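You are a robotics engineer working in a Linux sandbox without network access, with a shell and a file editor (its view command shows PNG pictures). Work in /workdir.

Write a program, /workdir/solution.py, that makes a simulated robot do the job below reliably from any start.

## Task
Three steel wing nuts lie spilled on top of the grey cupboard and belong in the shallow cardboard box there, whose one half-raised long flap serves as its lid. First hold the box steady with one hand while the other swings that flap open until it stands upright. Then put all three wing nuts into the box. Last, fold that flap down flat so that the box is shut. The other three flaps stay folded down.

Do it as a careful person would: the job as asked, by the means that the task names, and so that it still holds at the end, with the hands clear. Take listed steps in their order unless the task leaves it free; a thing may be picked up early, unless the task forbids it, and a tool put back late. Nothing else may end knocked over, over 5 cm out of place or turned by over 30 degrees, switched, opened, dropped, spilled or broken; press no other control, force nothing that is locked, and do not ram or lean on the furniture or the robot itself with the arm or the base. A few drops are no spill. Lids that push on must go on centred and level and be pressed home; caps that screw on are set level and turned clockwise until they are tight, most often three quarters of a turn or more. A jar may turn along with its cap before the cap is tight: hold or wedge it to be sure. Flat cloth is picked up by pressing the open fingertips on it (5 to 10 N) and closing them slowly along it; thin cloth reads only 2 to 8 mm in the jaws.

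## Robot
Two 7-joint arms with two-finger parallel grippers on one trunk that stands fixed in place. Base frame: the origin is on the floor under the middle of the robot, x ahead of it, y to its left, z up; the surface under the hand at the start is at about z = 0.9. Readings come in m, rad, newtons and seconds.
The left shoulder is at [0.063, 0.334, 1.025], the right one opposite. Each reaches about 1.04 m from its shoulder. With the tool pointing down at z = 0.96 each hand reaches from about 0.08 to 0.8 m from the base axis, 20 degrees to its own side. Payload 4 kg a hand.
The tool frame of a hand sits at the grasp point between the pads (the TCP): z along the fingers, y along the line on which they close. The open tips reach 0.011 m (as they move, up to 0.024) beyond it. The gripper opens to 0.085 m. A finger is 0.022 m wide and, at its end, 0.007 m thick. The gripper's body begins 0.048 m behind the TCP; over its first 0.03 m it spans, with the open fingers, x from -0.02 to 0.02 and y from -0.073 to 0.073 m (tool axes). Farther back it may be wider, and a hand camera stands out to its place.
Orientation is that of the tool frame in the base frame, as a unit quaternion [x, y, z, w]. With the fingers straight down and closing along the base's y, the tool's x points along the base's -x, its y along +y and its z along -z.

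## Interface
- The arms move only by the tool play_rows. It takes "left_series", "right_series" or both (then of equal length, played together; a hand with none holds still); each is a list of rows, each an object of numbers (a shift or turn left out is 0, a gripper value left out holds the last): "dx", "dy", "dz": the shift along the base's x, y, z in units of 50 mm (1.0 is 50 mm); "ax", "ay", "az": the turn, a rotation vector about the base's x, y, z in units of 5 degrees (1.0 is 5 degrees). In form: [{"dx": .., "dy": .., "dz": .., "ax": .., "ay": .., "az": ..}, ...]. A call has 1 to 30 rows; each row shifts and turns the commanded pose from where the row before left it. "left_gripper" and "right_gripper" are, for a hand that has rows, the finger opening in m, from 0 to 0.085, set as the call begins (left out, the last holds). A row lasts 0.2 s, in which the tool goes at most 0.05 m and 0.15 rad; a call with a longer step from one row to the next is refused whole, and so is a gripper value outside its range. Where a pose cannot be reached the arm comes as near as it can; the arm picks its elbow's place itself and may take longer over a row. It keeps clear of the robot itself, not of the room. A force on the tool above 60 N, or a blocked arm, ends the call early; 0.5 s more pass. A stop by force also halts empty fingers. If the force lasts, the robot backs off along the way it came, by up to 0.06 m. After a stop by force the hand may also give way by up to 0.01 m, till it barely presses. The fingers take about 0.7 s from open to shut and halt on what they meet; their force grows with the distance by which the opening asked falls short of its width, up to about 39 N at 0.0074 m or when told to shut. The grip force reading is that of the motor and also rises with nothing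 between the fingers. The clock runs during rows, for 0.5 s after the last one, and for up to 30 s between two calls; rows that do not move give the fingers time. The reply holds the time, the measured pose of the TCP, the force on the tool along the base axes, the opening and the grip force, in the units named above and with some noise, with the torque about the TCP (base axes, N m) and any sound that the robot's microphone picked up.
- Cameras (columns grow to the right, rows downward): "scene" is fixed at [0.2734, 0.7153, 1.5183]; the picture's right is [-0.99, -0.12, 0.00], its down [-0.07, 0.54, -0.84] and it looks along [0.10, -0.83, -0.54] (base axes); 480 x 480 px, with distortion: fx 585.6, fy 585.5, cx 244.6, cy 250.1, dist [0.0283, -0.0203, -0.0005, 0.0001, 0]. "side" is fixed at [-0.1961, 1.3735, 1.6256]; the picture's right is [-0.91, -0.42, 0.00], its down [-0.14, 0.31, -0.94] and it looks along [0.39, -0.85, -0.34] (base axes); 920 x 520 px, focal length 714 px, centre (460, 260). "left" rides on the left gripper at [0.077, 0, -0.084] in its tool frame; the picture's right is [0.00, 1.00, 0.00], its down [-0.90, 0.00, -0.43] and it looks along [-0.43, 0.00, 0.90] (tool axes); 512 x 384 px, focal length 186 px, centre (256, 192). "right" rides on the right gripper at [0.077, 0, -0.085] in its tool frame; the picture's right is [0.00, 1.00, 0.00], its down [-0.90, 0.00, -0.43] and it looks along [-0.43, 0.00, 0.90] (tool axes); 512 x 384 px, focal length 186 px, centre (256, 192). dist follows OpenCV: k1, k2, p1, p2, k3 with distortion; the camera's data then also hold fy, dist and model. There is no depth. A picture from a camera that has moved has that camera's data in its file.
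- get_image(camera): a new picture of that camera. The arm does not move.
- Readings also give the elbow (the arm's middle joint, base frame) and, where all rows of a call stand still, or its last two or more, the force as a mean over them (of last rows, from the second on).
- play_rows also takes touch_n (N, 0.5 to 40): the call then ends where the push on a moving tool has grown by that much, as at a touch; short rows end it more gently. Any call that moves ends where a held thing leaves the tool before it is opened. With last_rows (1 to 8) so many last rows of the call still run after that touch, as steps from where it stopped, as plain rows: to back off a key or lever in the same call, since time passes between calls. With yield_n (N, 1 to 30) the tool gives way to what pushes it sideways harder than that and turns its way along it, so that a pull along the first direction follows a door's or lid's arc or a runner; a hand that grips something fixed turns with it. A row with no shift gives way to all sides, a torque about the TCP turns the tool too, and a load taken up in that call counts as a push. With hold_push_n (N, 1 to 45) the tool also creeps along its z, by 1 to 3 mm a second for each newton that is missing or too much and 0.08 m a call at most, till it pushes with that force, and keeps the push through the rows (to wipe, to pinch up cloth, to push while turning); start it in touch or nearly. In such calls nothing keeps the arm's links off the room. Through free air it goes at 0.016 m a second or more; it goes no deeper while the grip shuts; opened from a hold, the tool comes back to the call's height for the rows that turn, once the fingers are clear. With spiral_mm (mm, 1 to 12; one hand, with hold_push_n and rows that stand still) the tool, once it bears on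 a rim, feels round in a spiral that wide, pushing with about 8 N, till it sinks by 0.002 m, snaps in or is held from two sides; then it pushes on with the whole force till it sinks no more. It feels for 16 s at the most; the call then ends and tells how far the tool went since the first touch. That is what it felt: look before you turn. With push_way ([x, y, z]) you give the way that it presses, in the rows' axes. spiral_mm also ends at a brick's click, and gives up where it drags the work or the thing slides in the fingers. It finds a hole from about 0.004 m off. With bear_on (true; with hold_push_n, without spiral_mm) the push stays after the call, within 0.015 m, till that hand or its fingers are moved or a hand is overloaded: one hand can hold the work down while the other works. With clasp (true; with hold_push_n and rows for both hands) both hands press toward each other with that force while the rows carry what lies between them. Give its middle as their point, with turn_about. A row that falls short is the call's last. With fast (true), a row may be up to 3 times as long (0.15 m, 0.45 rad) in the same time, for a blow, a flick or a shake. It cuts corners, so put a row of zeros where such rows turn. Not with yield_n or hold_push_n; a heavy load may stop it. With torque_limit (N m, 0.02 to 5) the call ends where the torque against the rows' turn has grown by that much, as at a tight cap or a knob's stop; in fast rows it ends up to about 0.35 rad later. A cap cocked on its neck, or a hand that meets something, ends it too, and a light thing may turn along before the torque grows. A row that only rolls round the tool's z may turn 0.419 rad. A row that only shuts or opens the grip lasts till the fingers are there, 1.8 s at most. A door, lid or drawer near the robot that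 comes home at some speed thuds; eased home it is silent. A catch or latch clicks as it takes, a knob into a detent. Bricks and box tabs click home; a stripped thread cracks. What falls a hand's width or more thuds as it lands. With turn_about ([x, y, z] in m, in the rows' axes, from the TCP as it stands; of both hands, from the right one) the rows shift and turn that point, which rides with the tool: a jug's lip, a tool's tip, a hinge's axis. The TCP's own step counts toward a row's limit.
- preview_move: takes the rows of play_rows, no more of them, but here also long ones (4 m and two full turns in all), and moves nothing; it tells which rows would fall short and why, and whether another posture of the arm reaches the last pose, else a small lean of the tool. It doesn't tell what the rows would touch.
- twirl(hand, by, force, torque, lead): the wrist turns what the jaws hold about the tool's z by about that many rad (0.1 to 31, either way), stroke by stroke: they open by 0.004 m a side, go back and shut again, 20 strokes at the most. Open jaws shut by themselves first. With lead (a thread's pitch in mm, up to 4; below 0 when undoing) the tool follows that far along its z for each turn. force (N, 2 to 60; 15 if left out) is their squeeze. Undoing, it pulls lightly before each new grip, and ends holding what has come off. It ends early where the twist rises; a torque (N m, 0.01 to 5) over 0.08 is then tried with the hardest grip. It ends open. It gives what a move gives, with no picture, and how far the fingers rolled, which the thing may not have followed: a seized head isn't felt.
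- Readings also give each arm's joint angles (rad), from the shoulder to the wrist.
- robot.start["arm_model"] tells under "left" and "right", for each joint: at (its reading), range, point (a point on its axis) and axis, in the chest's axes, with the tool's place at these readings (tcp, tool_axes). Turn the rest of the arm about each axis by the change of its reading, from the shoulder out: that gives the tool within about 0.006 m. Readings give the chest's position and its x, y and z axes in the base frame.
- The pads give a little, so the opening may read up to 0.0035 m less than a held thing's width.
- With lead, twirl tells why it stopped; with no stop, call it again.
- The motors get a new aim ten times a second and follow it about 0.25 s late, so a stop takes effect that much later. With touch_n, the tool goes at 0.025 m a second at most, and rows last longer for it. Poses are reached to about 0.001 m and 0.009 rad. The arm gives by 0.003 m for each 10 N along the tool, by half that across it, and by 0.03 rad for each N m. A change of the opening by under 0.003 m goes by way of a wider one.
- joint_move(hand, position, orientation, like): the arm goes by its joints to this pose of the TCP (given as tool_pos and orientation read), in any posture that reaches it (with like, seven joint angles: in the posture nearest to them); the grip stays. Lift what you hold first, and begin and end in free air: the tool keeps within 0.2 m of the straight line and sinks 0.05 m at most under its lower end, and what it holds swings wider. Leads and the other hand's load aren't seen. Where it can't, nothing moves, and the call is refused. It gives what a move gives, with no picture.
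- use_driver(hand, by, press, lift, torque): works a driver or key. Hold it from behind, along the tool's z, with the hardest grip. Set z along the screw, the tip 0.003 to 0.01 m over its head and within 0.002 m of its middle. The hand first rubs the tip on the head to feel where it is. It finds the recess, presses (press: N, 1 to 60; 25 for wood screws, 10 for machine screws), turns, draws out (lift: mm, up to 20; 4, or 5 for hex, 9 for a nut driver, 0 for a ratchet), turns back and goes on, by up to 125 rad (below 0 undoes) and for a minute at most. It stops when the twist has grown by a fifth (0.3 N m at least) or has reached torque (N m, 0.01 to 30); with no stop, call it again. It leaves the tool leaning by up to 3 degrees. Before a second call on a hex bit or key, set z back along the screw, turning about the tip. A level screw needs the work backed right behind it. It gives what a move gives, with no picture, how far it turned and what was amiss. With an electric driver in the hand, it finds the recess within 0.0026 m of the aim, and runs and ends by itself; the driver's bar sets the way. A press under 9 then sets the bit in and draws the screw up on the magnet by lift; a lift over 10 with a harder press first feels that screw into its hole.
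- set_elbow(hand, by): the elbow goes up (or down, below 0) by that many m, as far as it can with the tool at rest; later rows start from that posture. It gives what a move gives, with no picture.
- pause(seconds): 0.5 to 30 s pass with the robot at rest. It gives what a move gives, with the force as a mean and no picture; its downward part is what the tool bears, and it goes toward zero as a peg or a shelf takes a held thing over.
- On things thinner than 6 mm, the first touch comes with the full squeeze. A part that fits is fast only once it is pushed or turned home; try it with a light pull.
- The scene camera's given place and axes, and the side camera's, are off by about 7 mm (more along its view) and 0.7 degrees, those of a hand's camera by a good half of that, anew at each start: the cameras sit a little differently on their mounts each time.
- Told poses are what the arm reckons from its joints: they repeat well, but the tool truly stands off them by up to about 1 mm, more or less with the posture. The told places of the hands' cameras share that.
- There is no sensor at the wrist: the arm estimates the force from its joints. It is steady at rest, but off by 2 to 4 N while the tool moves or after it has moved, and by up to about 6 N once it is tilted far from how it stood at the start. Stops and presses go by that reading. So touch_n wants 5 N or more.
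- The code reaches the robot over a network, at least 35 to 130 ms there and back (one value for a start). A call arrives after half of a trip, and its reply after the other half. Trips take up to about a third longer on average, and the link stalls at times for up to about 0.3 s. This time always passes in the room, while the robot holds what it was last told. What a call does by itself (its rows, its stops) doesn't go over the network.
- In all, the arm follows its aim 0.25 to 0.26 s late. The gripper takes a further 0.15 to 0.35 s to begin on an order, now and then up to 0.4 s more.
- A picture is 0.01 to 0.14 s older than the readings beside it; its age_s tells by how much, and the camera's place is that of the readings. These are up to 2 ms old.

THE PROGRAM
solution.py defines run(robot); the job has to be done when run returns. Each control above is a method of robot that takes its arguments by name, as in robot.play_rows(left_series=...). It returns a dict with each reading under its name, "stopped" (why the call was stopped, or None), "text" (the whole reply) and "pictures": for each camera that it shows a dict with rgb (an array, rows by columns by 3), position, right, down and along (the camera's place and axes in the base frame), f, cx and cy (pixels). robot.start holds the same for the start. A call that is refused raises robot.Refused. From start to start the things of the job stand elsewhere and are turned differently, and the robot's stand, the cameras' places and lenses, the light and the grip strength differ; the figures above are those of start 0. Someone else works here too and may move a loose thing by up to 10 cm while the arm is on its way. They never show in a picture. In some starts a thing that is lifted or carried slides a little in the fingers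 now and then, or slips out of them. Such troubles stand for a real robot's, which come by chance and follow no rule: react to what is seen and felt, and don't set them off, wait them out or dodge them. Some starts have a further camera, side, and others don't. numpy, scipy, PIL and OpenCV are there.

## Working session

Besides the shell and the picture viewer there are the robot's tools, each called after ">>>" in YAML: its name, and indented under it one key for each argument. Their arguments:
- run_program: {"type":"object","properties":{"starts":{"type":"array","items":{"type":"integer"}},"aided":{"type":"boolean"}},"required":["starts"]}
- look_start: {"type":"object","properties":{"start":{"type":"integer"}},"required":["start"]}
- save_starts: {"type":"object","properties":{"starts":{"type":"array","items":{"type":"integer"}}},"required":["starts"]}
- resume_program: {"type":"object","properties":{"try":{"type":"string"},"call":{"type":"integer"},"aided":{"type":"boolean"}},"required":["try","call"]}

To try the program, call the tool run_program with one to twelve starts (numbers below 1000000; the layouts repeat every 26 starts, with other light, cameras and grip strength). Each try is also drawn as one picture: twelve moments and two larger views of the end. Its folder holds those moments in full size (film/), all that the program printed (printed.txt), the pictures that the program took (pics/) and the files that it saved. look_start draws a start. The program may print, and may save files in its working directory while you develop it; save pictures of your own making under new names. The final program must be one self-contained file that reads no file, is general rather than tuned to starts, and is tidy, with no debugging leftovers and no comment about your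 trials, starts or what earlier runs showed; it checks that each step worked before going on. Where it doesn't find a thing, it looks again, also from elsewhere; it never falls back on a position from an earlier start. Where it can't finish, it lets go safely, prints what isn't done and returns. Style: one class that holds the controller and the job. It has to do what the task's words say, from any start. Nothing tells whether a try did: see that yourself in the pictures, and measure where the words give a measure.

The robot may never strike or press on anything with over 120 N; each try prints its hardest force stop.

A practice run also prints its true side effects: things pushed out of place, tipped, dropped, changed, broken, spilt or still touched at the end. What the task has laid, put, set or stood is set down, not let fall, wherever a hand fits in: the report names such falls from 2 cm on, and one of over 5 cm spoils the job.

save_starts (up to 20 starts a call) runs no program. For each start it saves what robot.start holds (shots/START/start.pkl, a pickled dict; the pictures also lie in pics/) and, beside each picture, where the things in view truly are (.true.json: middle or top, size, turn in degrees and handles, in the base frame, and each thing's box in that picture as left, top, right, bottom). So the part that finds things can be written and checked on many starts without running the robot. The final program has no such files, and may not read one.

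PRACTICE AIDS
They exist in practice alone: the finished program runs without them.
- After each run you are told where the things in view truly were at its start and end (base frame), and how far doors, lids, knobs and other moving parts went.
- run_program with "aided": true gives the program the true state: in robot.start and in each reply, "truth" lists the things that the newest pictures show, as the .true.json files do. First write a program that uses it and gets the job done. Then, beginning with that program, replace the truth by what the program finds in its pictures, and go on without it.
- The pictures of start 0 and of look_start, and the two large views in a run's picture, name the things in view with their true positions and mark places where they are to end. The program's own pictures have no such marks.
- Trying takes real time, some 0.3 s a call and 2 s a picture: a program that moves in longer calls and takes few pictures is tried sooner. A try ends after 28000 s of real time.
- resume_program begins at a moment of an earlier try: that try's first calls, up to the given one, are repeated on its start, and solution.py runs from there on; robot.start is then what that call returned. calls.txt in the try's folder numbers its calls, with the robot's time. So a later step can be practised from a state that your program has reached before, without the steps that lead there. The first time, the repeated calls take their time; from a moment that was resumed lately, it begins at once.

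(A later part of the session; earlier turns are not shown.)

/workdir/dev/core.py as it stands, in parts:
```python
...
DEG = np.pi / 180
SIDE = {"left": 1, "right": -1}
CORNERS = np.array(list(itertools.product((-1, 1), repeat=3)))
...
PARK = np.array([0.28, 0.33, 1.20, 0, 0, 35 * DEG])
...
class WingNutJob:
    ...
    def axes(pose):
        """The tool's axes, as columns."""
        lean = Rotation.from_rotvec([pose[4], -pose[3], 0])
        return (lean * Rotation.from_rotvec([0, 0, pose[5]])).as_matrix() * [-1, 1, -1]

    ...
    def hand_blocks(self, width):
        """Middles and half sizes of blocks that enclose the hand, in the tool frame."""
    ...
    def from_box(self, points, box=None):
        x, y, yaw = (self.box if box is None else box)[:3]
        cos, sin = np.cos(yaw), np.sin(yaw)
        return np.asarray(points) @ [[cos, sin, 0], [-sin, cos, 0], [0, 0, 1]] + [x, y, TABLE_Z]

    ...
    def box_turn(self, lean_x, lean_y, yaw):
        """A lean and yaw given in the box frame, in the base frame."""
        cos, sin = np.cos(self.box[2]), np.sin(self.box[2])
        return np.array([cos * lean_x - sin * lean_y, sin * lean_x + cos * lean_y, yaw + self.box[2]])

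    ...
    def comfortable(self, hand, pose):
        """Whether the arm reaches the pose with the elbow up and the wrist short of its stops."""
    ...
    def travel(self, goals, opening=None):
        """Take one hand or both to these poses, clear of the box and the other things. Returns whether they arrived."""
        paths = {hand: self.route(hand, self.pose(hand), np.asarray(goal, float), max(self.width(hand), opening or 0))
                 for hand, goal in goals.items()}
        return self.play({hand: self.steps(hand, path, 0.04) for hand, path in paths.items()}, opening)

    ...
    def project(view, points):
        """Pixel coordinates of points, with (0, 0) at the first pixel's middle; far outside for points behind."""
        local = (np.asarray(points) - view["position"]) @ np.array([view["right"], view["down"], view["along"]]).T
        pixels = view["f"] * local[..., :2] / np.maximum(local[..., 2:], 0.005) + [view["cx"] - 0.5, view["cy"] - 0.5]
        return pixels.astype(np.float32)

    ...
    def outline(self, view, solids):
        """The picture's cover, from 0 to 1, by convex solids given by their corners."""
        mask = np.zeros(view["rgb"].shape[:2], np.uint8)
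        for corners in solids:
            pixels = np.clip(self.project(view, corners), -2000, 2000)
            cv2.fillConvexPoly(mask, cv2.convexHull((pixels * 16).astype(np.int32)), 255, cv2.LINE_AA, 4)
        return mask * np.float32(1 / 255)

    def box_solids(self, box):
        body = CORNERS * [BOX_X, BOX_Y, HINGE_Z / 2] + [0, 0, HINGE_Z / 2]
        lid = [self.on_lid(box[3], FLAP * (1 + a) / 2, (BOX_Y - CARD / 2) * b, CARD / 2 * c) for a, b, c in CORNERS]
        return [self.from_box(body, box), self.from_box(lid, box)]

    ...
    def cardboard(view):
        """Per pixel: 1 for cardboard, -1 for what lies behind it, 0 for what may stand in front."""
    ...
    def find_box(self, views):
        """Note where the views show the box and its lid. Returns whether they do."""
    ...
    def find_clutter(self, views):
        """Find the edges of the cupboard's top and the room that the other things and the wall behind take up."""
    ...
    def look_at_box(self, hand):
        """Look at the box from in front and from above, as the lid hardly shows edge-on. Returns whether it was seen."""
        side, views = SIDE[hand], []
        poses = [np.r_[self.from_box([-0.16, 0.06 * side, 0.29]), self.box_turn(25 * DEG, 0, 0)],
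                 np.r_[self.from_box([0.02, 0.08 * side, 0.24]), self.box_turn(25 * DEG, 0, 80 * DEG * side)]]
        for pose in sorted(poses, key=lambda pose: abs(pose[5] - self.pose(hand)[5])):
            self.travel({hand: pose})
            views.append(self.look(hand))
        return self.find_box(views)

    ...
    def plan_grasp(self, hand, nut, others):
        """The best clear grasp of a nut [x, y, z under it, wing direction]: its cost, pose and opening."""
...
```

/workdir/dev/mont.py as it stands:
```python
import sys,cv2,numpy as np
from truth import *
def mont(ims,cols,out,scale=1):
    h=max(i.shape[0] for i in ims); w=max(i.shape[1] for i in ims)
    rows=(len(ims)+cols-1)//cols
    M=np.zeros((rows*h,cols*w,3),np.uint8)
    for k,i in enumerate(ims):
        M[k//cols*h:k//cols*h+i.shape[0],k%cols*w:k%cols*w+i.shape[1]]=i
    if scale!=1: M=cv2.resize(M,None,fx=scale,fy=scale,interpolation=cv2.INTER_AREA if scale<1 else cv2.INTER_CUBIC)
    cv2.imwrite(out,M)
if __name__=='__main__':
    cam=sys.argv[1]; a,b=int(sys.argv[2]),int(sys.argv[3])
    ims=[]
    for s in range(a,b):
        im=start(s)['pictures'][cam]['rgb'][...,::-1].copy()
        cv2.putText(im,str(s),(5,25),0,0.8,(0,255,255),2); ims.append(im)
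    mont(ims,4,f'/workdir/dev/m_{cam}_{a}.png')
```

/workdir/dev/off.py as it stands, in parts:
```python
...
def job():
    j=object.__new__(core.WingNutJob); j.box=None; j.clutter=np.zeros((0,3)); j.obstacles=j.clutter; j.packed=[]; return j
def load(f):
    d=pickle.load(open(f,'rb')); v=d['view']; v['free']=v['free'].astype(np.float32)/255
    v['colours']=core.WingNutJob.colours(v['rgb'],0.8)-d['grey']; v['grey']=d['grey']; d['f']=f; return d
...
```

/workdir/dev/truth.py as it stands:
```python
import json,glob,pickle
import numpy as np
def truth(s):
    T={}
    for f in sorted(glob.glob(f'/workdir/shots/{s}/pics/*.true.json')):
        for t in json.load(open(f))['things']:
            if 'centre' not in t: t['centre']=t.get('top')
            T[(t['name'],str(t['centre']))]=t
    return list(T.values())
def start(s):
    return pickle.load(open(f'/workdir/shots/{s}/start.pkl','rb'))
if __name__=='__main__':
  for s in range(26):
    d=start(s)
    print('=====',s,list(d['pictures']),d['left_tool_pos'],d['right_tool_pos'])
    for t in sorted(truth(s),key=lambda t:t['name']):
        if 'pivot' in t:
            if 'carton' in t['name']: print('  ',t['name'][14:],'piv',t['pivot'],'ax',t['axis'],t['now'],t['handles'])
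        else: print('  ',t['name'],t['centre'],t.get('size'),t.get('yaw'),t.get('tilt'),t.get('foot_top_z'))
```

```bash
cd /workdir/runs && grep -n "grasp\|PICKED\|PLACED\|nuts\|TIGHT\|SHORT" 013_start5/log.txt | cut -c1-260 | tail -50; echo ------; tail -70 013_start6/log.txt | grep -v look | cut -c1-220
```

```text
37:  45.2   play left 5 0.045 None [ 0.454  0.052  1.021 39.968  2.045 93.017] w 0.0448 F [0.1, -0.1, 0.0] J [ 0.8  0.2 -0.2  2.   0.9  0.8 -0.1] E1.44 SHORT
56:  61.6 nuts [ 0.418  0.094  0.9   -7.5    0.18 ] [ 0.431  0.217  0.9   67.5    0.169] [ 0.385 -0.057  0.9   30.     0.148] [  0.476   0.435   0.9   -67.5     0.085] +4 1.5s
58:  61.6 grasp left [ 0.418  0.094  0.9   -7.5    0.18 ] 1.8 [ 0.418  0.094  0.926  0.     0.    -7.5  ] w0.034 room 0.013 0.0s
60:  61.6 grasp right [ 0.418  0.094  0.9   -7.5    0.18 ] 1.5 [ 0.418  0.094  0.926  0.     0.    -7.5  ] w0.034 room 0.013 0.0s
65:  69.8 grasp right [ 0.418  0.094  0.9   -7.5    0.18 ] 1.7 [ 0.418  0.094  0.926  0.     0.    -7.5  ] w0.034 room 0.013 0.0s
68:  73.8 nuts [ 0.388 -0.051  0.9   37.5    0.284] [ 0.431  0.216  0.9   60.     0.259] [ 0.416  0.094  0.9   -7.5    0.232] [  0.443  -0.057   0.9   -52.5     0.123] [ 0.445  0.096  0.9   22.5    0.091] +2 0.7s
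71:  73.8 grasp right [  0.42    0.093   0.9   174.      0.232] 1.4 [ 0.42   0.093  0.926  0.     0.    -6.   ] w0.034 room 0.012 0.0s
76:  82.7 PICKED True 0.0126
85:  93.6 PLACED True
88:  95.1 nuts [ 0.61  -0.014  0.908  0.     0.231] +0 0.4s
90:  95.1 grasp left [ 0.431  0.217  0.9   67.5    0.169] 1.9 [ 0.431  0.217  0.926  0.     0.    67.5  ] w0.034 room 0.018 0.0s
92:  95.1 grasp right [ 0.431  0.217  0.9   67.5    0.169] 8.9 [  0.432   0.213   0.927  -1.566  11.897 -82.5  ] w0.045 room 0.015 0.0s
96:  99.6 grasp left [ 0.431  0.217  0.9   67.5    0.169] 1.9 [ 0.431  0.217  0.926  0.     0.    67.5  ] w0.034 room 0.018 0.0s
99: 102.6 nuts [ 0.59   0.172  0.9   30.     0.098] +2 0.5s
101: 102.6 PICKED False 0.034
102: 102.6 grasp left [ 0.385 -0.057  0.9   30.     0.148] 0.9 [ 0.385 -0.057  0.926  0.     0.    30.   ] w0.034 room 0.038 0.0s
104: 102.6 grasp right [ 0.385 -0.057  0.9   30.     0.148] 2.5 [ 0.385 -0.057  0.926  0.     0.    15.   ] w0.036 room 0.038 0.0s
108: 106.3 grasp right [ 0.385 -0.057  0.9   30.     0.148] 2.5 [ 0.385 -0.057  0.926  0.     0.    15.   ] w0.036 room 0.038 0.0s
111: 109.0 nuts [ 0.386 -0.059  0.9   30.     0.221] +1 0.4s
114: 109.0 grasp right [ 0.388 -0.058  0.9   18.     0.221] 0.2 [ 0.388 -0.058  0.926  0.     0.    18.   ] w0.034 room 0.036 0.0s
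119: 117.9 PICKED True 0.0126
128: 128.8 PLACED True
131: 130.3 nuts [ 0.61  -0.014  0.908  0.     0.234] [ 0.611 -0.087  0.908  0.     0.218] +0 0.5s
150: 144.8 nuts [ 0.442  0.309  0.9   60.     0.15 ] [  0.617  -0.012   0.908 -22.5     0.144] +4 1.1s
152: 144.8 grasp left [ 0.442  0.309  0.9   60.     0.15 ] none 0.1s
154: 144.8 grasp right [ 0.442  0.309  0.9   60.     0.15 ] none 0.0s
175: 161.3 nuts [  0.614  -0.083   0.908 -22.5     0.185] [ 0.442  0.307  0.9   67.5    0.184] [  0.611  -0.011   0.908 -22.5     0.154] +5 1.2s
177: 161.3 grasp left [ 0.442  0.307  0.9   67.5    0.147] none 0.1s
179: 161.3 grasp right [ 0.442  0.307  0.9   67.5    0.147] none 0.0s
200: 176.4 nuts [ 0.442  0.303  0.9   60.     0.172] [  0.616  -0.012   0.908 -15.      0.14 ] [  0.616  -0.084   0.908 -30.      0.124] [  0.529   0.412   0.9   -82.5     0.082] +4 1.1s
202: 176.4 grasp left [ 0.442  0.303  0.9   60.     0.11 ] none 0.1s
204: 176.4 grasp right [ 0.442  0.303  0.9   60.     0.11 ] none 0.0s
225: 193.8 nuts [  0.617  -0.084   0.908 -22.5     0.206] [ 0.442  0.306  0.9   67.5    0.167] [  0.608  -0.009   0.908 -22.5     0.142] +4 1.1s
227: 193.8 grasp left [ 0.442  0.306  0.9   67.5    0.085] none 0.1s
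229: 193.8 grasp right [ 0.442  0.306  0.9   67.5    0.085] none 0.0s
250: 208.8 nuts [ 0.443  0.309  0.9   60.     0.183] [  0.605  -0.009   0.908 -22.5     0.157] [  0.608  -0.08    0.908 -30.      0.152] +5 1.1s
252: 208.8 grasp left [ 0.443  0.309  0.9   60.     0.075] none 0.1s
254: 208.8 grasp right [ 0.443  0.309  0.9   60.     0.075] none 0.0s
------
 180.4   play right 12 None None [ 0.401 -0.217  1.191 25.294 -0.026 -0.117] w 0.0508 F [2.6, -1.4, 0.2] J [-0.1 -0.2 -0.4  1.6  0.1  1.3  2.8] E1.44 
 180.4 box 2 [ 0.561 -0.158 -0.575 47.665] match 0.99 true ([0.561, -0.156], 0.0, [48.8]) 0.1s
 182.6   play right 8 0 None [  0.627  -0.251   1.075  29.654  -0.344 -15.69 ] w 0.0 F [-0.1, -1.6, 0.6] J [-0.1  0.3 -0.4  1.6  0.3  0.8  2.5] E1.43 
 186.5   play right 13 None 15 [  0.589  -0.252   1.021  30.364  -0.501 -15.488] w 0.0 F [0.7, -2.1, 0.1] J [-0.   0.3 -0.3  1.8  0.4  0.6  2.4] E1.43 
 192.8   play right 34 None 7 [  0.587  -0.251   1.004  29.922  -0.235 -15.589] w 0.0 F [0.3, -1.6, 3.2] J [-0.   0.3 -0.3  1.8  0.4  0.6  2.3] E1.43 stopped in row 29 (right hand): TOUCH
 195.0   play right 5 None None [  0.587  -0.251   1.052  29.922  -0.235 -15.589] w 0.0 F [0.8, -0.8, 0.2] J [-0.1  0.2 -0.4  1.7  0.3  0.7  2.4] E1.44 
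 195.0 TIGHT ROUTE 0.000 right [ 0.587 -0.251  1.052  0.522 -0.004 -0.272] [ 0.587 -0.251  1.21   0.522 -0.004 -0.272] [ 0.401 -0.216  1.21   0.436 -0.004 -0.01 ] [ 0.401 -0.216  1.19   0.436 -0.004 -0.01 ]
 197.7   play right 11 None None [ 0.401 -0.217  1.19  25.07   0.013 -0.47 ] w 0.0 F [2.1, -0.6, 1.9] J [-0.1 -0.2 -0.4  1.6  0.1  1.3  2.8] E1.44 
 200.6   play right 12 None None [  0.581  -0.237   1.14   24.515  -0.165 -80.452] w 0.0 F [0.5, -1.3, 1.5] J [-0.1  0.2 -0.4  1.4  0.2  1.1  1.4] E1.43 
 200.6 box 2 [ 0.562 -0.158 -0.604 53.443] match 0.99 true ([0.561, -0.156], 0.0, [90.6]) 0.1s
 204.1   play right 11 0 None [  0.619  -0.251   1.071  30.461   0.241 -15.723] w 0.0 F [1.3, -0.6, 1.1] J [-0.2  0.3 -0.6  1.6  0.4  0.8  2.4] E1.43 
 208.0   play right 13 None 15 [  0.589  -0.251   1.021  29.552  -0.268 -15.456] w 0.0 F [2.2, -1.1, 1.3] J [-0.2  0.3 -0.5  1.8  0.5  0.7  2.3] E1.43 
 214.5   play right 34 None 10 [  0.589  -0.251   1.004  30.225  -0.48  -15.472] w 0.0 F [1.6, -2.1, 2.4] J [-0.2  0.3 -0.5  1.8  0.5  0.6  2.2] E1.43 stopped in row 30 (right hand): TOUCH
 216.0   play right 5 None None [  0.589  -0.25    1.054  29.906  -0.349 -15.589] w 0.0 F [1.3, -0.9, 0.4] J [-0.2  0.3 -0.6  1.7  0.4  0.7  2.3] E1.43 
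 216.0 TIGHT ROUTE 0.000 right [ 0.589 -0.25   1.054  0.522 -0.006 -0.272] [ 0.589 -0.25   1.21   0.522 -0.006 -0.272] [ 0.401 -0.216  1.21   0.436 -0.005 -0.011] [ 0.401 -0.216  1.19   0.436 -0.005 -0.011]
 218.6   play right 11 None None [ 0.401 -0.217  1.19  25.292 -0.245 -0.587] w 0.0 F [0.1, -1.9, 1.9] J [-0.3 -0.2 -0.6  1.6  0.   1.3  2.8] E1.44 
 221.6   play right 12 None None [  0.582  -0.237   1.14   24.991   0.058 -80.362] w 0.0 F [0.7, -1.5, -0.5] J [-0.2  0.3 -0.6  1.4  0.3  1.1  1.3] E1.43 
 221.6 box 2 [ 0.562 -0.158 -0.658 53.757] match 0.99 true ([0.561, -0.156], 0.0, [90.6]) 0.1s
 224.4   play right 11 0 None [  0.619  -0.252   1.071  30.235  -0.396 -15.589] w 0.0 F [0.6, -1.8, 1.3] J [-0.4  0.4 -0.8  1.6  0.6  0.8  2.3] E1.42 
 228.3   play right 13 None 15 [  0.588  -0.251   1.02   30.121  -0.412 -15.707] w 0.0 F [1.1, -0.6, 1.8] J [-0.4  0.3 -0.7  1.8  0.6  0.7  2.2] E1.42 
 235.1   play right 33 None 13 [  0.588  -0.251   1.004  30.121  -0.412 -15.707] w 0.0 F [0.9, -1.4, 3.9] J [-0.3  0.4 -0.7  1.8  0.7  0.6  2.1] E1.42 stopped in row 30 (right hand): TOUCH
 236.5   play right 5 None None [  0.588  -0.251   1.054  29.902  -0.38  -15.707] w 0.0 F [0.8, -1.1, -0.5] J [-0.4  0.3 -0.8  1.7  0.6  0.8  2.2] E1.43 
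 236.5 TIGHT ROUTE 0.000 right [ 0.588 -0.251  1.054  0.522 -0.007 -0.274] [ 0.588 -0.251  1.21   0.522 -0.007 -0.274] [ 0.401 -0.216  1.21   0.436 -0.005 -0.011] [ 0.401 -0.216  1.19   0.436 -0.005 -0.011]
 239.2   play right 11 None None [ 0.401 -0.216  1.189 24.955 -0.436 -0.939] w 0.0 F [1.4, -0.9, 1.7] J [-0.5 -0.2 -0.7  1.6 -0.1  1.3  2.9] E1.43 
 242.1   play right 12 None None [  0.582  -0.237   1.139  25.093  -0.216 -80.528] w 0.0 F [0.0, -2.3, 0.6] J [-0.3  0.3 -0.8  1.4  0.4  1.1  1.3] E1.43 
 242.1 box 2 [ 0.562 -0.158 -0.633 53.466] match 0.99 true ([0.561, -0.156], 0.0, [90.6]) 0.1s
 244.8   play right 11 0 None [  0.619  -0.253   1.072  30.091  -0.641 -15.707] w 0.0 F [0.4, -1.6, 1.6] J [-0.5  0.4 -1.   1.6  0.7  0.9  2.2] E1.41 
 248.9   play right 13 None 15 [  0.589  -0.251   1.02   29.997  -0.511 -15.707] w 0.0 F [1.4, -0.6, 2.4] J [-0.5  0.4 -0.9  1.8  0.8  0.7  2.1] E1.42 
 255.5   play right 33 None 16 [  0.586  -0.251   1.003  30.449  -0.693 -15.723] w 0.0 F [-0.2, -4.0, 14.1] J [-0.4  0.4 -0.9  1.8  0.8  0.7  2. ] E1.42 SHORT
 256.8   play right 5 None None [  0.585  -0.251   1.047  30.038  -0.197 -15.824] w 0.0 F [1.1, -1.4, -0.7] J [-0.5  0.4 -1.   1.7  0.7  0.8  2.1] E1.42 SHORT
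 256.8 TIGHT ROUTE 0.000 right [ 0.585 -0.251  1.047  0.524 -0.003 -0.276] [ 0.585 -0.251  1.21   0.524 -0.003 -0.276] [ 0.401 -0.216  1.21   0.436 -0.005 -0.011] [ 0.401 -0.216  1.19   0.436 -0.005 -0.011]
 259.8   play right 12 None None [ 0.4   -0.216  1.19  24.958 -0.192 -0.352] w 0.0 F [1.1, -3.2, 1.9] J [-0.6 -0.3 -0.7  1.6 -0.1  1.3  3. ] E1.43 
 262.8   play right 12 None None [  0.582  -0.238   1.139  25.023  -0.34  -80.693] w 0.0 F [0.5, -1.5, 1.3] J [-0.4  0.3 -0.8  1.4  0.4  1.2  1.2] E1.43 
 262.8 box 2 [ 0.562 -0.158 -0.647 53.411] match 0.99 true ([0.561, -0.156], 0.0, [90.6]) 0.1s
 265.6   play right 11 0 None [  0.619  -0.252   1.072  29.658  -0.314 -15.573] w 0.0 F [0.1, -1.4, 1.8] J [-0.5  0.4 -1.   1.6  0.7  0.9  2.2] E1.41 
 269.5   play right 13 None 15 [  0.589  -0.251   1.021  30.106  -0.526 -15.707] w 0.0 F [1.8, -2.2, 2.2] J [-0.5  0.4 -1.   1.8  0.8  0.7  2. ] E1.42 
 276.0   play right 34 None 16 [  0.586  -0.252   1.003  30.574  -0.594 -15.723] w 0.0 F [-0.1, -2.6, 11.4] J [-0.5  0.4 -0.9  1.8  0.8  0.7  2. ] E1.41 SHORT
 277.4   play right 5 None None [  0.585  -0.251   1.047  30.25   -0.516 -15.605] w 0.0 F [1.3, -2.0, -0.3] J [-0.5  0.4 -1.   1.7  0.7  0.8  2.1] E1.42 SHORT
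 277.4 TIGHT ROUTE 0.000 right [ 0.585 -0.251  1.047  0.528 -0.009 -0.272] [ 0.585 -0.251  1.21   0.528 -0.009 -0.272] [ 0.401 -0.216  1.21   0.436 -0.005 -0.011] [ 0.401 -0.216  1.19   0.436 -0.005 -0.011]
 280.5   play right 12 None None [ 0.401 -0.216  1.19  25.182  0.05  -0.822] w 0.0 F [1.1, -1.6, 2.7] J [-0.6 -0.3 -0.8  1.6 -0.1  1.3  3. ] E1.43 
 283.5   play right 12 None None [  0.581  -0.238   1.141  24.732   0.099 -80.452] w 0.0 F [0.0, -1.0, 0.6] J [-0.4  0.3 -0.8  1.4  0.4  1.2  1.2] E1.43 
 283.5 box 2 [ 0.562 -0.158 -0.505 53.45 ] match 0.99 true ([0.561, -0.156], 0.0, [90.6]) 0.1s
 286.3   play right 11 0 None [  0.62   -0.252   1.071  30.025  -0.304 -15.354] w 0.0 F [-0.4, -0.9, 1.5] J [-0.5  0.4 -1.   1.6  0.7  0.9  2.2] E1.41 
 290.2   play right 13 None 15 [  0.589  -0.251   1.021  30.13   -0.35  -15.472] w 0.0 F [0.9, -0.7, 0.6] J [-0.5  0.4 -1.   1.8  0.8  0.8  2. ] E1.41 
 296.7   play right 33 None 16 [  0.587  -0.251   1.003  30.499  -0.318 -15.605] w 0.0 F [1.1, -2.2, 10.9] J [-0.5  0.4 -0.9  1.8  0.8  0.7  2. ] E1.41 SHORT
 298.1   play right 5 None None [  0.586  -0.251   1.047  30.016  -0.365 -15.589] w 0.0 F [1.1, -1.9, -0.5] J [-0.6  0.4 -1.   1.7  0.7  0.8  2.1] E1.42 SHORT
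 298.1 TIGHT ROUTE 0.000 right [ 0.586 -0.251  1.047  0.524 -0.006 -0.272] [ 0.586 -0.251  1.21   0.524 -0.006 -0.272] [ 0.401 -0.217  1.21   0.436 -0.004 -0.009] [ 0.401 -0.217  1.19   0.436 -0.004 -0.009]
 301.3   play right 12 None None [ 0.4   -0.217  1.19  25.068 -0.27  -0.704] w 0.0 F [1.6, -1.5, 1.8] J [-0.7 -0.3 -0.8  1.6 -0.2  1.3  3. ] E1.43 
 304.4   play right 12 None None [  0.582  -0.238   1.14   24.943  -0.32  -80.197] w 0.0 F [-0.3, -2.4, 0.5] J [-0.4  0.3 -0.9  1.4  0.5  1.2  1.2] E1.42 
 304.4 box 2 [ 0.562 -0.158 -0.553 53.505] match 0.99 true ([0.561, -0.156], 0.0, [90.6]) 0.1s
 307.1   play right 11 0 None [  0.619  -0.251   1.072  29.834  -0.05  -15.824] w 0.0 F [0.8, -1.2, 0.4] J [-0.5  0.5 -1.1  1.6  0.8  0.9  2.1] E1.40 
 311.1   play right 13 None 15 [  0.589  -0.252   1.021  30.274  -0.105 -15.354] w 0.0 F [1.3, -1.6, 1.6] J [-0.5  0.4 -1.   1.8  0.8  0.8  2. ] E1.41 
 317.6   play right 33 None 16 [  0.586  -0.251   1.003  30.136  -0.297 -15.707] w 0.0 F [0.8, -0.6, 11.3] J [-0.5  0.4 -1.   1.8  0.9  0.7  1.9] E1.41 SHORT
 319.0   play right 5 None None [  0.586  -0.252   1.047  29.698  -0.234 -15.707] w 0.0 F [0.9, -1.1, -0.2] J [-0.6  0.4 -1.1  1.7  0.8  0.9  2.1] E1.41 SHORT
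 319.0 TIGHT ROUTE 0.000 right [ 0.586 -0.252  1.047  0.518 -0.004 -0.274] [ 0.586 -0.252  1.21   0.518 -0.004 -0.274] [ 0.28  -0.33   1.21   0.     0.    -0.611] [ 0.28  -0.33   1.2    0.     0.    -0.611]
 322.6   play right 15 None None [  0.28   -0.329   1.2     0.15   -0.287 -35.022] w 0.0 F [0.2, -0.1, 1.5] J [-0.9 -0.3 -0.6  1.5 -0.1  1.8  2.8] E1.43 
 325.7 parked [-0.3 -0.2 -0.2  1.5 -0.   1.8  2.6] [-0.1 -0.2 -0.   1.5 -0.   1.8  2.6]
```

View /workdir/runs/013_start5/film.png

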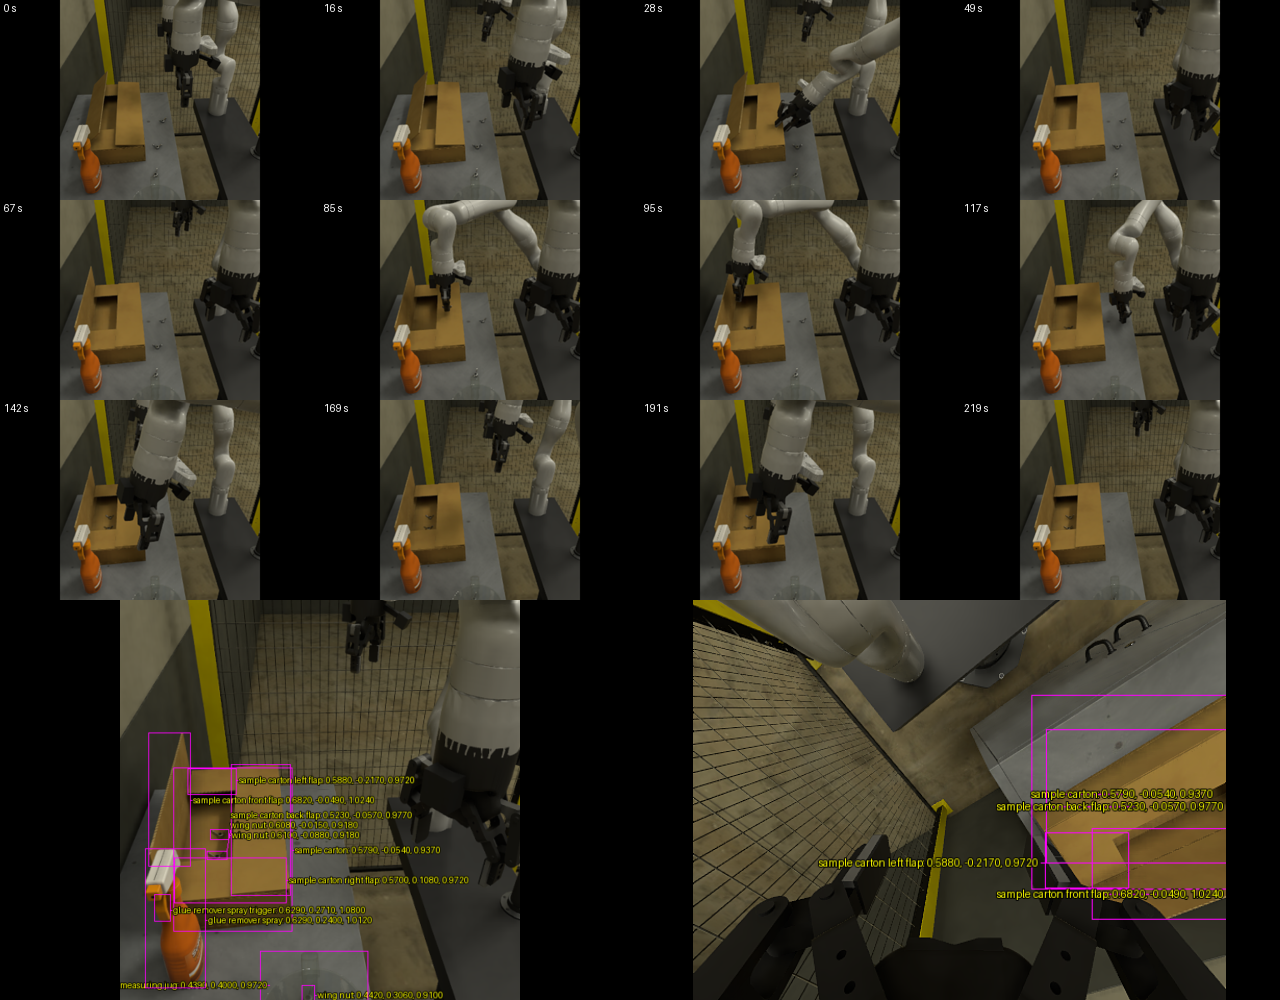

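```bash
cd /workdir/runs && ls 013_start5 | head -60 | tr '\n' ' '; cat ../dev/off.py; python3 - <<'E'
import pickle,cv2,numpy as np,glob
for r,ids in (("013_start5",None),("013_start6",None)):
    fs=sorted(glob.glob(r+"/v*.pkl"))
    print(r,[(f[-7:-4],pickle.load(open(f,'rb'))['by'][:6]) for f in fs])
E
python3 -c "
import json;print([t for t in json.load(open('/workdir/shots/5/pics/000_scene.true.json'))['things'] if 'jug' in t['name']])" 2>/dev/null || head -c 600 /workdir/shots/5/pics/000_scene.true.json
```

```text
calls.txt film film.png log.txt pics printed.txt solution.py v001.pkl v002.pkl v003.pkl v004.pkl v005.pkl v006.pkl v007.pkl v008.pkl v009.pkl v010.pkl v011.pkl v012.pkl v013.pkl v014.pkl v015.pkl v016.pkl v017.pkl v018.pkl v019.pkl v020.pkl v021.pkl v022.pkl v023.pkl v024.pkl v025.pkl v026.pkl v027.pkl v028.pkl v029.pkl v030.pkl v031.pkl v032.pkl v033.pkl v034.pkl v035.pkl v036.pkl v037.pkl v038.pkl v039.pkl v040.pkl v041.pkl v042.pkl v043.pkl v044.pkl v045.pkl v046.pkl v047.pkl v048.pkl v049.pkl v050.pkl v051.pkl v052.pkl v053.pkl import pickle,glob,sys,cv2,importlib,numpy as np,time
import core
from core import *
from mont import mont
np.set_printoptions(precision=3,suppress=True,linewidth=200)
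def job():
    j=object.__new__(core.WingNutJob); j.box=None; j.clutter=np.zeros((0,3)); j.obstacles=j.clutter; j.packed=[]; return j
def load(f):
    d=pickle.load(open(f,'rb')); v=d['view']; v['free']=v['free'].astype(np.float32)/255
    v['colours']=core.WingNutJob.colours(v['rgb'],0.8)-d['grey']; v['grey']=d['grey']; d['f']=f; return d
def tbox(d):
    T=d['truth'] or []
    b=[t for t in T if t['name']=='sample carton' and 'centre' in t]; l=[t['now'] for t in T if 'front flap' in t['name']]
    if not b or not l: return None
    return np.array([*b[0]['centre'][:2],(b[0]['yaw']-90)*DEG,l[0]*DEG])
def tnuts(ds):
    N={}
    for d in ds:
        for t in d['truth'] or []:
            if t['name']=='wing nut': N[tuple(t['centre'])]=t
    return list(N.values())
def groups(pat):
    """yield (by, [dicts]) groups of looks"""
    for run in sorted(glob.glob('/workdir/runs/'+pat)):
        g=[]
        for f in sorted(glob.glob(run+'/v*.pkl')):
            d=load(f)
            if d['by']=='survey':
                g.append(d)
                if len(g)==7: yield 'survey',g; g=[]
            else: yield d['by'],[d]
def name(d): return d['f'].split('/')[-2]+'/'+d['f'][-7:-4]
013_start5 [('001', 'survey'), ('002', 'survey'), ('003', 'survey'), ('004', 'survey'), ('005', 'survey'), ('006', 'survey'), ('007', 'survey'), ('008', 'box_un'), ('009', 'look_a'), ('010', 'look_a'), ('011', 'survey'), ('012', 'survey'), ('013', 'survey'), ('014', 'survey'), ('015', 'survey'), ('016', 'survey'), ('017', 'survey'), ('018', 'pick'), ('019', 'box_un'), ('020', 'look_i'), ('021', 'pick'), ('022', 'pick'), ('023', 'box_un'), ('024', 'look_i'), ('025', 'survey'), ('026', 'survey'), ('027', 'survey'), ('028', 'survey'), ('029', 'survey'), ('030', 'survey'), ('031', 'survey'), ('032', 'survey'),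 ('033', 'survey'), ('034', 'survey'), ('035', 'survey'), ('036', 'survey'), ('037', 'survey'), ('038', 'survey'), ('039', 'survey'), ('040', 'survey'), ('041', 'survey'), ('042', 'survey'), ('043', 'survey'), ('044', 'survey'), ('045', 'survey'), ('046', 'survey'), ('047', 'survey'), ('048', 'survey'), ('049', 'survey'), ('050', 'survey'), ('051', 'survey'), ('052', 'survey'), ('053', 'survey'), ('054', 'survey'), ('055', 'survey'), ('056', 'survey'), ('057', 'survey'), ('058', 'survey'), ('059', 'survey')]
013_start6 [('001', 'survey'), ('002', 'survey'), ('003', 'survey'), ('004', 'survey'), ('005', 'survey'), ('006', 'survey'), ('007', 'survey'), ('008', 'box_un'), ('009', 'look_a'), ('010', 'look_a'), ('011', 'survey'), ('012', 'survey'), ('013', 'survey'), ('014', 'survey'), ('015', 'survey'), ('016', 'survey'), ('017', 'survey'), ('018', 'pick'), ('019', 'box_un'), ('020', 'look_i'), ('021', 'pick'), ('022', 'box_un'), ('023', 'look_i'), ('024', 'pick'), ('025', 'pick'), ('026', 'box_un'), ('027', 'look_i'), ('028', 'look_a'), ('029', 'look_a'), ('030', 'look_a'), ('031', 'look_a'), ('032', 'look_a'), ('033', 'look_a'), ('034', 'look_a'), ('035', 'look_a'), ('036', 'look_a'), ('037', 'look_a'), ('038', 'look_a'), ('039', 'look_a'), ('040', 'look_a'), ('041', 'look_a'), ('042', 'look_a'), ('043', 'look_a')]
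[{'name': 'measuring jug', 'centre': [0.439, 0.4, 0.972], 'size': [0.173, 0.12, 0.145], 'yaw': -90.0, 'tilt': 0, 'foot_top_z': [0.9, 1.045], 'handles': [[0.439, 0.32, 0.98]], 'box': [168, 421, 297, 501]}]
```

```bash
cd /workdir/dev && cat mont.py && python3 - <<'E'
from off import *
j=job()
ims=[]
for k in range(25,32):
    d=load('/workdir/runs/013_start5/v%03d.pkl'%k); v=d['view']
    p=j.project(v,np.array([[0.442,0.306,0.91]]))[0]
    if 0<p[0]<512 and 0<p[1]<384:
        x0=int(np.clip(p[0]-80,0,352));y0=int(np.clip(p[1]-80,0,224))
        im=cv2.resize(v['rgb'][y0:y0+160,x0:x0+160],None,fx=3,fy=3,interpolation=cv2.INTER_CUBIC); ims.append(cv2.convertScaleAbs(im,alpha=1.7))
print(len(ims))
a=np.hstack(ims[:3]) if len(ims)>=3 else np.hstack(ims)
rows=[]
for k in (32,33):
    d=load('/workdir/runs/013_start6/v%03d.pkl'%k); v=d['view']
    vote=j.cardboard(v); im=v['rgb'].copy()
    for lid,c in ((53,(255,0,0)),(90,(0,255,0))):
        m=j.outline(v,j.box_solids(np.array([0.562,-0.158,-0.6*DEG,lid*DEG])))
        cs,_=cv2.findContours(np.uint8(m>0.5),cv2.RETR_LIST,cv2.CHAIN_APPROX_NONE); cv2.drawContours(im,cs,-1,c,1)
    rows.append(np.hstack([im,np.dstack([np.uint8(vote*127+128)]*3)]))
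b=np.vstack(rows)
cv2.imwrite('/tmp/a.png',a[...,::-1]); cv2.imwrite('/tmp/b.png',b[...,::-1])
E
```

```text
import sys,cv2,numpy as np
from truth import *
def mont(ims,cols,out,scale=1):
    h=max(i.shape[0] for i in ims); w=max(i.shape[1] for i in ims)
    rows=(len(ims)+cols-1)//cols
    M=np.zeros((rows*h,cols*w,3),np.uint8)
    for k,i in enumerate(ims):
        M[k//cols*h:k//cols*h+i.shape[0],k%cols*w:k%cols*w+i.shape[1]]=i
    if scale!=1: M=cv2.resize(M,None,fx=scale,fy=scale,interpolation=cv2.INTER_AREA if scale<1 else cv2.INTER_CUBIC)
    cv2.imwrite(out,M)
if __name__=='__main__':
    cam=sys.argv[1]; a,b=int(sys.argv[2]),int(sys.argv[3])
    ims=[]
    for s in range(a,b):
        im=start(s)['pictures'][cam]['rgb'][...,::-1].copy()
        cv2.putText(im,str(s),(5,25),0,0.8,(0,255,255),2); ims.append(im)
    mont(ims,4,f'/workdir/dev/m_{cam}_{a}.png')
5
```

View /tmp/a.png

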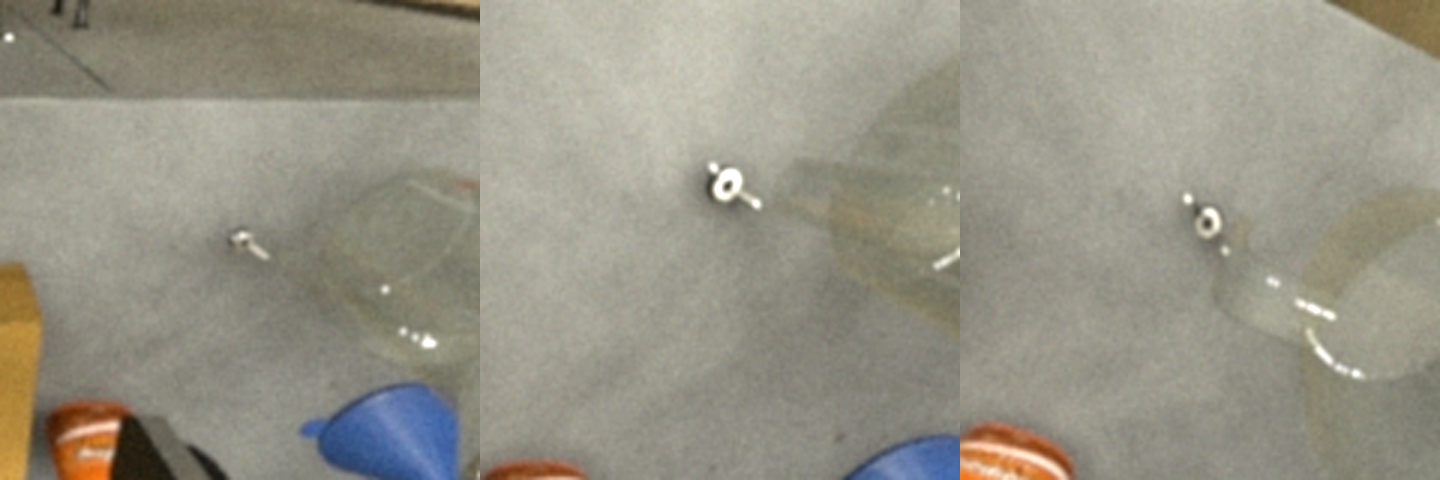

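View /tmp/b.png

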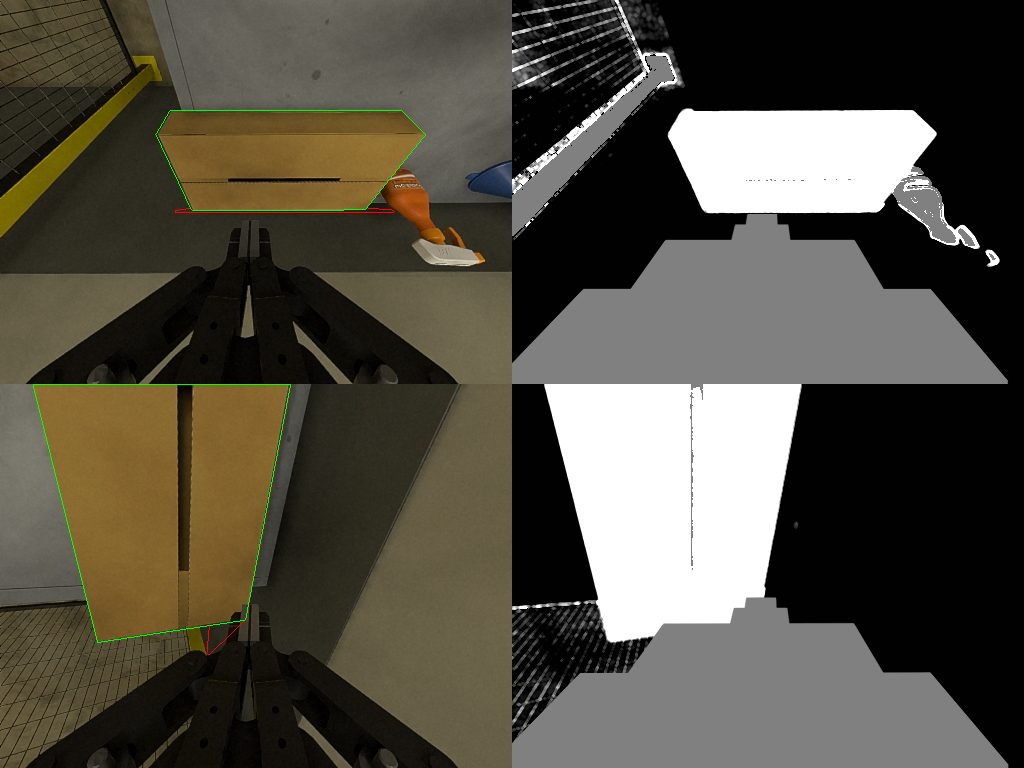

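```bash
cd /workdir/dev && cat > lidview.py <<'E'
from off import *
j=job(); j.box=np.array([0.56,-0.1,0,0.]); j.shoulder={'left':np.array([0.063,0.334,1.025]),'right':np.array([0.063,-0.334,1.025])}
def view(pose,width):
    A=j.axes(pose)
    v=dict(position=pose[:3]+A@[0.077,0,-0.085],right=A@[0,1,0],down=A@[-0.902,0,-0.431],along=A@[-0.431,0,0.902],f=186,cx=256,cy=192,rgb=np.zeros((384,512,3)))
    solids=[]
    for middle,half in zip(*j.hand_blocks(width)):
        c=pose[:3]+(middle+CORNERS*half)@A.T
        ahead=(c-v['position'])@v['along']>0.015
        if ahead.sum()>=4 and middle[0]<0.01: solids.append(c[ahead])
    v['free']=1-cv2.dilate(j.outline(v,solids),np.ones((7,7)))
    return v
L=[-10,0,6,15,25,35,45,55,65,75,82,90]
def disc(v):
    m=[j.outline(v,j.box_solids(np.r_[j.box[:3],l*DEG])) for l in L]
    e=lambda x:cv2.erode(x,np.ones((3,3)))
    return np.array([(e(np.abs(a-m[-1]))*v['free']).sum() for a in m]).round(), np.array([(e(np.abs(a-m[1]))*v['free']).sum() for a in m]).round()
def show(name,p,t,w=0):
    pose=np.r_[j.from_box(p),j.box_turn(*(np.array(t)*DEG))]
    a,b=disc(view(pose,w)); print(name,p,t,w,j.comfortable('right',pose),'\n   vs90',a.astype(int),'\n   vs0 ',b.astype(int))
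print(L)
show('v1',[-0.16,-0.06,0.29],[25,0,0])
show('v2',[0.02,-0.08,0.24],[25,0,-80])
show('v2 open',[0.02,-0.08,0.24],[25,0,-80],0.085)
show('a',[0.02,-0.13,0.24],[25,-20,-80])
show('b',[0.03,-0.12,0.24],[15,-25,-80])
show('c',[0.04,0,0.24],[12,0,-5])
show('c2',[0.04,-0.04,0.22],[12,0,-5])
show('d',[-0.13,-0.03,0.2],[25,0,0])
show('d2',[-0.10,-0.03,0.22],[25,0,0])
E
python3 lidview.py
```

```text
[-10, 0, 6, 15, 25, 35, 45, 55, 65, 75, 82, 90]
v1 [-0.16, -0.06, 0.29] [25, 0, 0] 0 True 
   vs90 [3126 3215 3244 3262 3228 2422 1265   65  129   94   22    0] 
   vs0  [  29    0   15  176  416 1065 2087 3227 3335 3300 3233 3215]
v2 [0.02, -0.08, 0.24] [25, 0, -80] 0 True 
   vs90 [13876 11082  9024  5600  1490     0     0     0     0     0     0     0] 
   vs0  [ 2191     0  1487  4939  9090 11020 11027 11036 11052 11066 11074 11082]
v2 open [0.02, -0.08, 0.24] [25, 0, -80] 0.085 True 
   vs90 [15595 12700 10482  6641  1841   231   392   424   346   173    45     0] 
   vs0  [ 2544     0  1719  5874 10631 12862 13034 13079 13020 12862 12741 12700]
a [0.02, -0.13, 0.24] [25, -20, -80] 0 True 
   vs90 [12351 11100 10035  8019  5414  2540    69   265   339   223    80     0] 
   vs0  [  913     0   529  2837  5687  8502 11096 11344 11428 11322 11184 11100]
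b [0.03, -0.12, 0.24] [15, -25, -80] 0 True 
   vs90 [11845 10132  8816  6515  3688   725   205   356   375   234    86     0] 
   vs0  [ 1413     0   799  3421  6372  9118 10307 10468 10500 10368 10226 10132]
c [0.04, 0, 0.24] [12, 0, -5] 0 True 
   vs90 [15380 14700 13578 10447  5461   514  1389  1741  1532   902   344     0] 
   vs0  [ 1667     0  1416  5700 10760 15141 16025 16392 16202 15593 15044 14700]
c2 [0.04, -0.04, 0.22] [12, 0, -5] 0 True 
   vs90 [16339 16009 15332 13104  8016  1177  1393  1958  1887  1231   512     0] 
   vs0  [ 1785     0  1184  4755 10040 15381 17319 17912 17866 17233 16530 16009]
d [-0.13, -0.03, 0.2] [25, 0, 0] 0 True 
   vs90 [392 512 596 744 897 868 732 481 143 226 108   0] 
   vs0  [ 35   0   8 124 299 437 549 636 656 746 633 512]
d2 [-0.1, -0.03, 0.22] [25, 0, 0] 0 True 
   vs90 [2470 2642 2720 2801 2880 2769 2352  793  305  286  118    0] 
   vs0  [  80    0   32  298  760 1167 1418 2111 2934 2920 2763 2642]
```

```bash
cd /workdir/dev && python3 - <<'E'
s=open('core.py').read()
old=s[s.index("        poses = [np.r_[self.from_box([-0.16, 0.06 * side"):s.index("            self.travel({hand: pose})\n            views.append")]
new='''        poses = [np.r_[self.from_box([x, 0.06 * side, z]), self.box_turn(lean * DEG, 0, 10 * DEG * side)]
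                 for x, z, lean in ((-0.16, 0.29, 25), (0.04, 0.23, 12))]
        for pose in sorted(poses, key=lambda pose: np.linalg.norm(pose[:3] - self.pose(hand)[:3])):
'''
s=s.replace(old,new)
open('core.py','w').write(s)
E
cat > graspmap.py <<'E'
from off import *
import sys
from scipy.spatial import cKDTree
def setup(g):
    j=job(); j.shoulder={'left':np.array([0.063,0.334,1.025]),'right':np.array([0.063,-0.334,1.025])}
    j.pose=lambda h: PARK*[1,SIDE[h],1,1,1,SIDE[h]]
    V=[d['view'] for d in g]; j.find_box(V); j.find_clutter(V); return j
if __name__=='__main__':
    g=[load('/workdir/runs/013_start5/v%03d.pkl'%k) for k in range(25,32)]
    j=setup(g)
    c=j.clutter; c=c[(abs(c[:,0]-0.44)<0.1)&(c[:,1]>0.2)&(c[:,1]<0.4)]
    for z in np.unique(c[:,2].round(3)):
        k=c[abs(c[:,2]-z)<0.002]; print('%.3f'%z,'ymin by x',[(round(x,2),round(k[abs(k[:,0]-x)<0.004][:,1].min(),2)) for x in np.unique(k[:,0].round(2))[::2].tolist()].__repr__().replace('np.float64',''))
    for yaw in (61,0,30,90,120,150):
        for h in SIDE:
            r=j.plan_grasp(h,np.array([0.442,0.306,0.9,yaw*DEG,0.2]),[]); print(yaw,h,r[0],None if r[1] is None else r[1]/[1,1,1,DEG,DEG,DEG])
E
python3 graspmap.py
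```

```text
0.905 ymin by x [(0.4, (0.38)), (0.42, (0.37)), (0.44, (0.37)), (0.46, (0.36)), (0.48, (0.38)), (0.5, (0.39))]
0.915 ymin by x [(0.39, (0.39)), (0.41, (0.37)), (0.43, (0.36)), (0.45, (0.31)), (0.47, (0.37)), (0.49, (0.38))]
0.925 ymin by x [(0.39, (0.39)), (0.41, (0.37)), (0.43, (0.36)), (0.45, (0.33)), (0.47, (0.37)), (0.49, (0.38))]
0.935 ymin by x [(0.39, (0.39)), (0.41, (0.37)), (0.43, (0.32)), (0.45, (0.32)), (0.47, (0.36)), (0.49, (0.38))]
0.945 ymin by x [(0.39, (0.38)), (0.41, (0.36)), (0.43, (0.32)), (0.45, (0.32)), (0.47, (0.36)), (0.49, (0.38))]
0.955 ymin by x [(0.39, (0.38)), (0.41, (0.36)), (0.43, (0.31)), (0.45, (0.32)), (0.47, (0.35)), (0.49, (0.39))]
0.965 ymin by x [(0.39, (0.38)), (0.41, (0.36)), (0.43, (0.31)), (0.45, (0.32)), (0.47, (0.35)), (0.49, (0.39))]
0.975 ymin by x [(0.39, (0.38)), (0.41, (0.36)), (0.43, (0.31)), (0.45, (0.32)), (0.47, (0.35)), (0.49, (0.39))]
0.985 ymin by x [(0.39, (0.37)), (0.41, (0.35)), (0.43, (0.31)), (0.45, (0.32)), (0.47, (0.36)), (0.49, (0.39))]
0.995 ymin by x [(0.39, (0.37)), (0.41, (0.35)), (0.43, (0.31)), (0.45, (0.32)), (0.47, (0.37)), (0.49, (0.39))]
1.005 ymin by x [(0.39, (0.37)), (0.41, (0.35)), (0.43, (0.31)), (0.45, (0.32)), (0.47, (0.37)), (0.49, (0.39))]
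1.015 ymin by x [(0.39, (0.37)), (0.41, (0.35)), (0.43, (0.31)), (0.45, (0.32)), (0.47, (0.37)), (0.49, (0.38))]
1.025 ymin by x [(0.39, (0.36)), (0.41, (0.35)), (0.43, (0.31)), (0.45, (0.32)), (0.47, (0.37)), (0.49, (0.38))]
1.035 ymin by x [(0.39, (0.36)), (0.41, (0.34)), (0.43, (0.31)), (0.45, (0.33)), (0.47, (0.37)), (0.49, (0.38))]
1.045 ymin by x [(0.39, (0.36)), (0.41, (0.34)), (0.43, (0.32)), (0.45, (0.35)), (0.47, (0.37)), (0.49, (0.39))]
1.055 ymin by x [(0.39, (0.36)), (0.41, (0.34)), (0.43, (0.32)), (0.45, (0.35)), (0.47, (0.37)), (0.49, (0.39))]
1.065 ymin by x [(0.39, (0.38)), (0.41, (0.34)), (0.43, (0.34)), (0.45, (0.36)), (0.47, (0.37)), (0.5, (0.39))]
1.075 ymin by x [(0.39, (0.38)), (0.41, (0.37)), (0.43, (0.35)), (0.45, (0.36)), (0.47, (0.37))]
1.085 ymin by x [(0.39, (0.38)), (0.41, (0.37)), (0.43, (0.32)), (0.45, (0.36)), (0.47, (0.37))]
1.095 ymin by x [(0.39, (0.38)), (0.41, (0.37)), (0.43, (0.36)), (0.45, (0.36)), (0.47, (0.38)), (0.5, (0.39))]
1.105 ymin by x [(0.39, (0.38)), (0.41, (0.37)), (0.43, (0.36)), (0.45, (0.37)), (0.48, (0.38)), (0.5, (0.38))]
1.115 ymin by x [(0.39, (0.38)), (0.41, (0.37)), (0.43, (0.36)), (0.45, (0.38)), (0.47, (0.37)), (0.49, (0.37))]
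1.125 ymin by x [(0.39, (0.38)), (0.41, (0.37)), (0.43, (0.36)), (0.45, (0.37)), (0.47, (0.37)), (0.49, (0.37))]
1.135 ymin by x [(0.39, (0.38)), (0.41, (0.37)), (0.43, (0.38)), (0.45, (0.36)), (0.47, (0.37)), (0.49, (0.37))]
61 left inf None
61 right inf None
0 left inf None
0 right inf None
30 left inf None
30 right inf None
90 left inf None
90 right inf None
120 left inf None
120 right inf None
150 left inf None
150 right inf None
```

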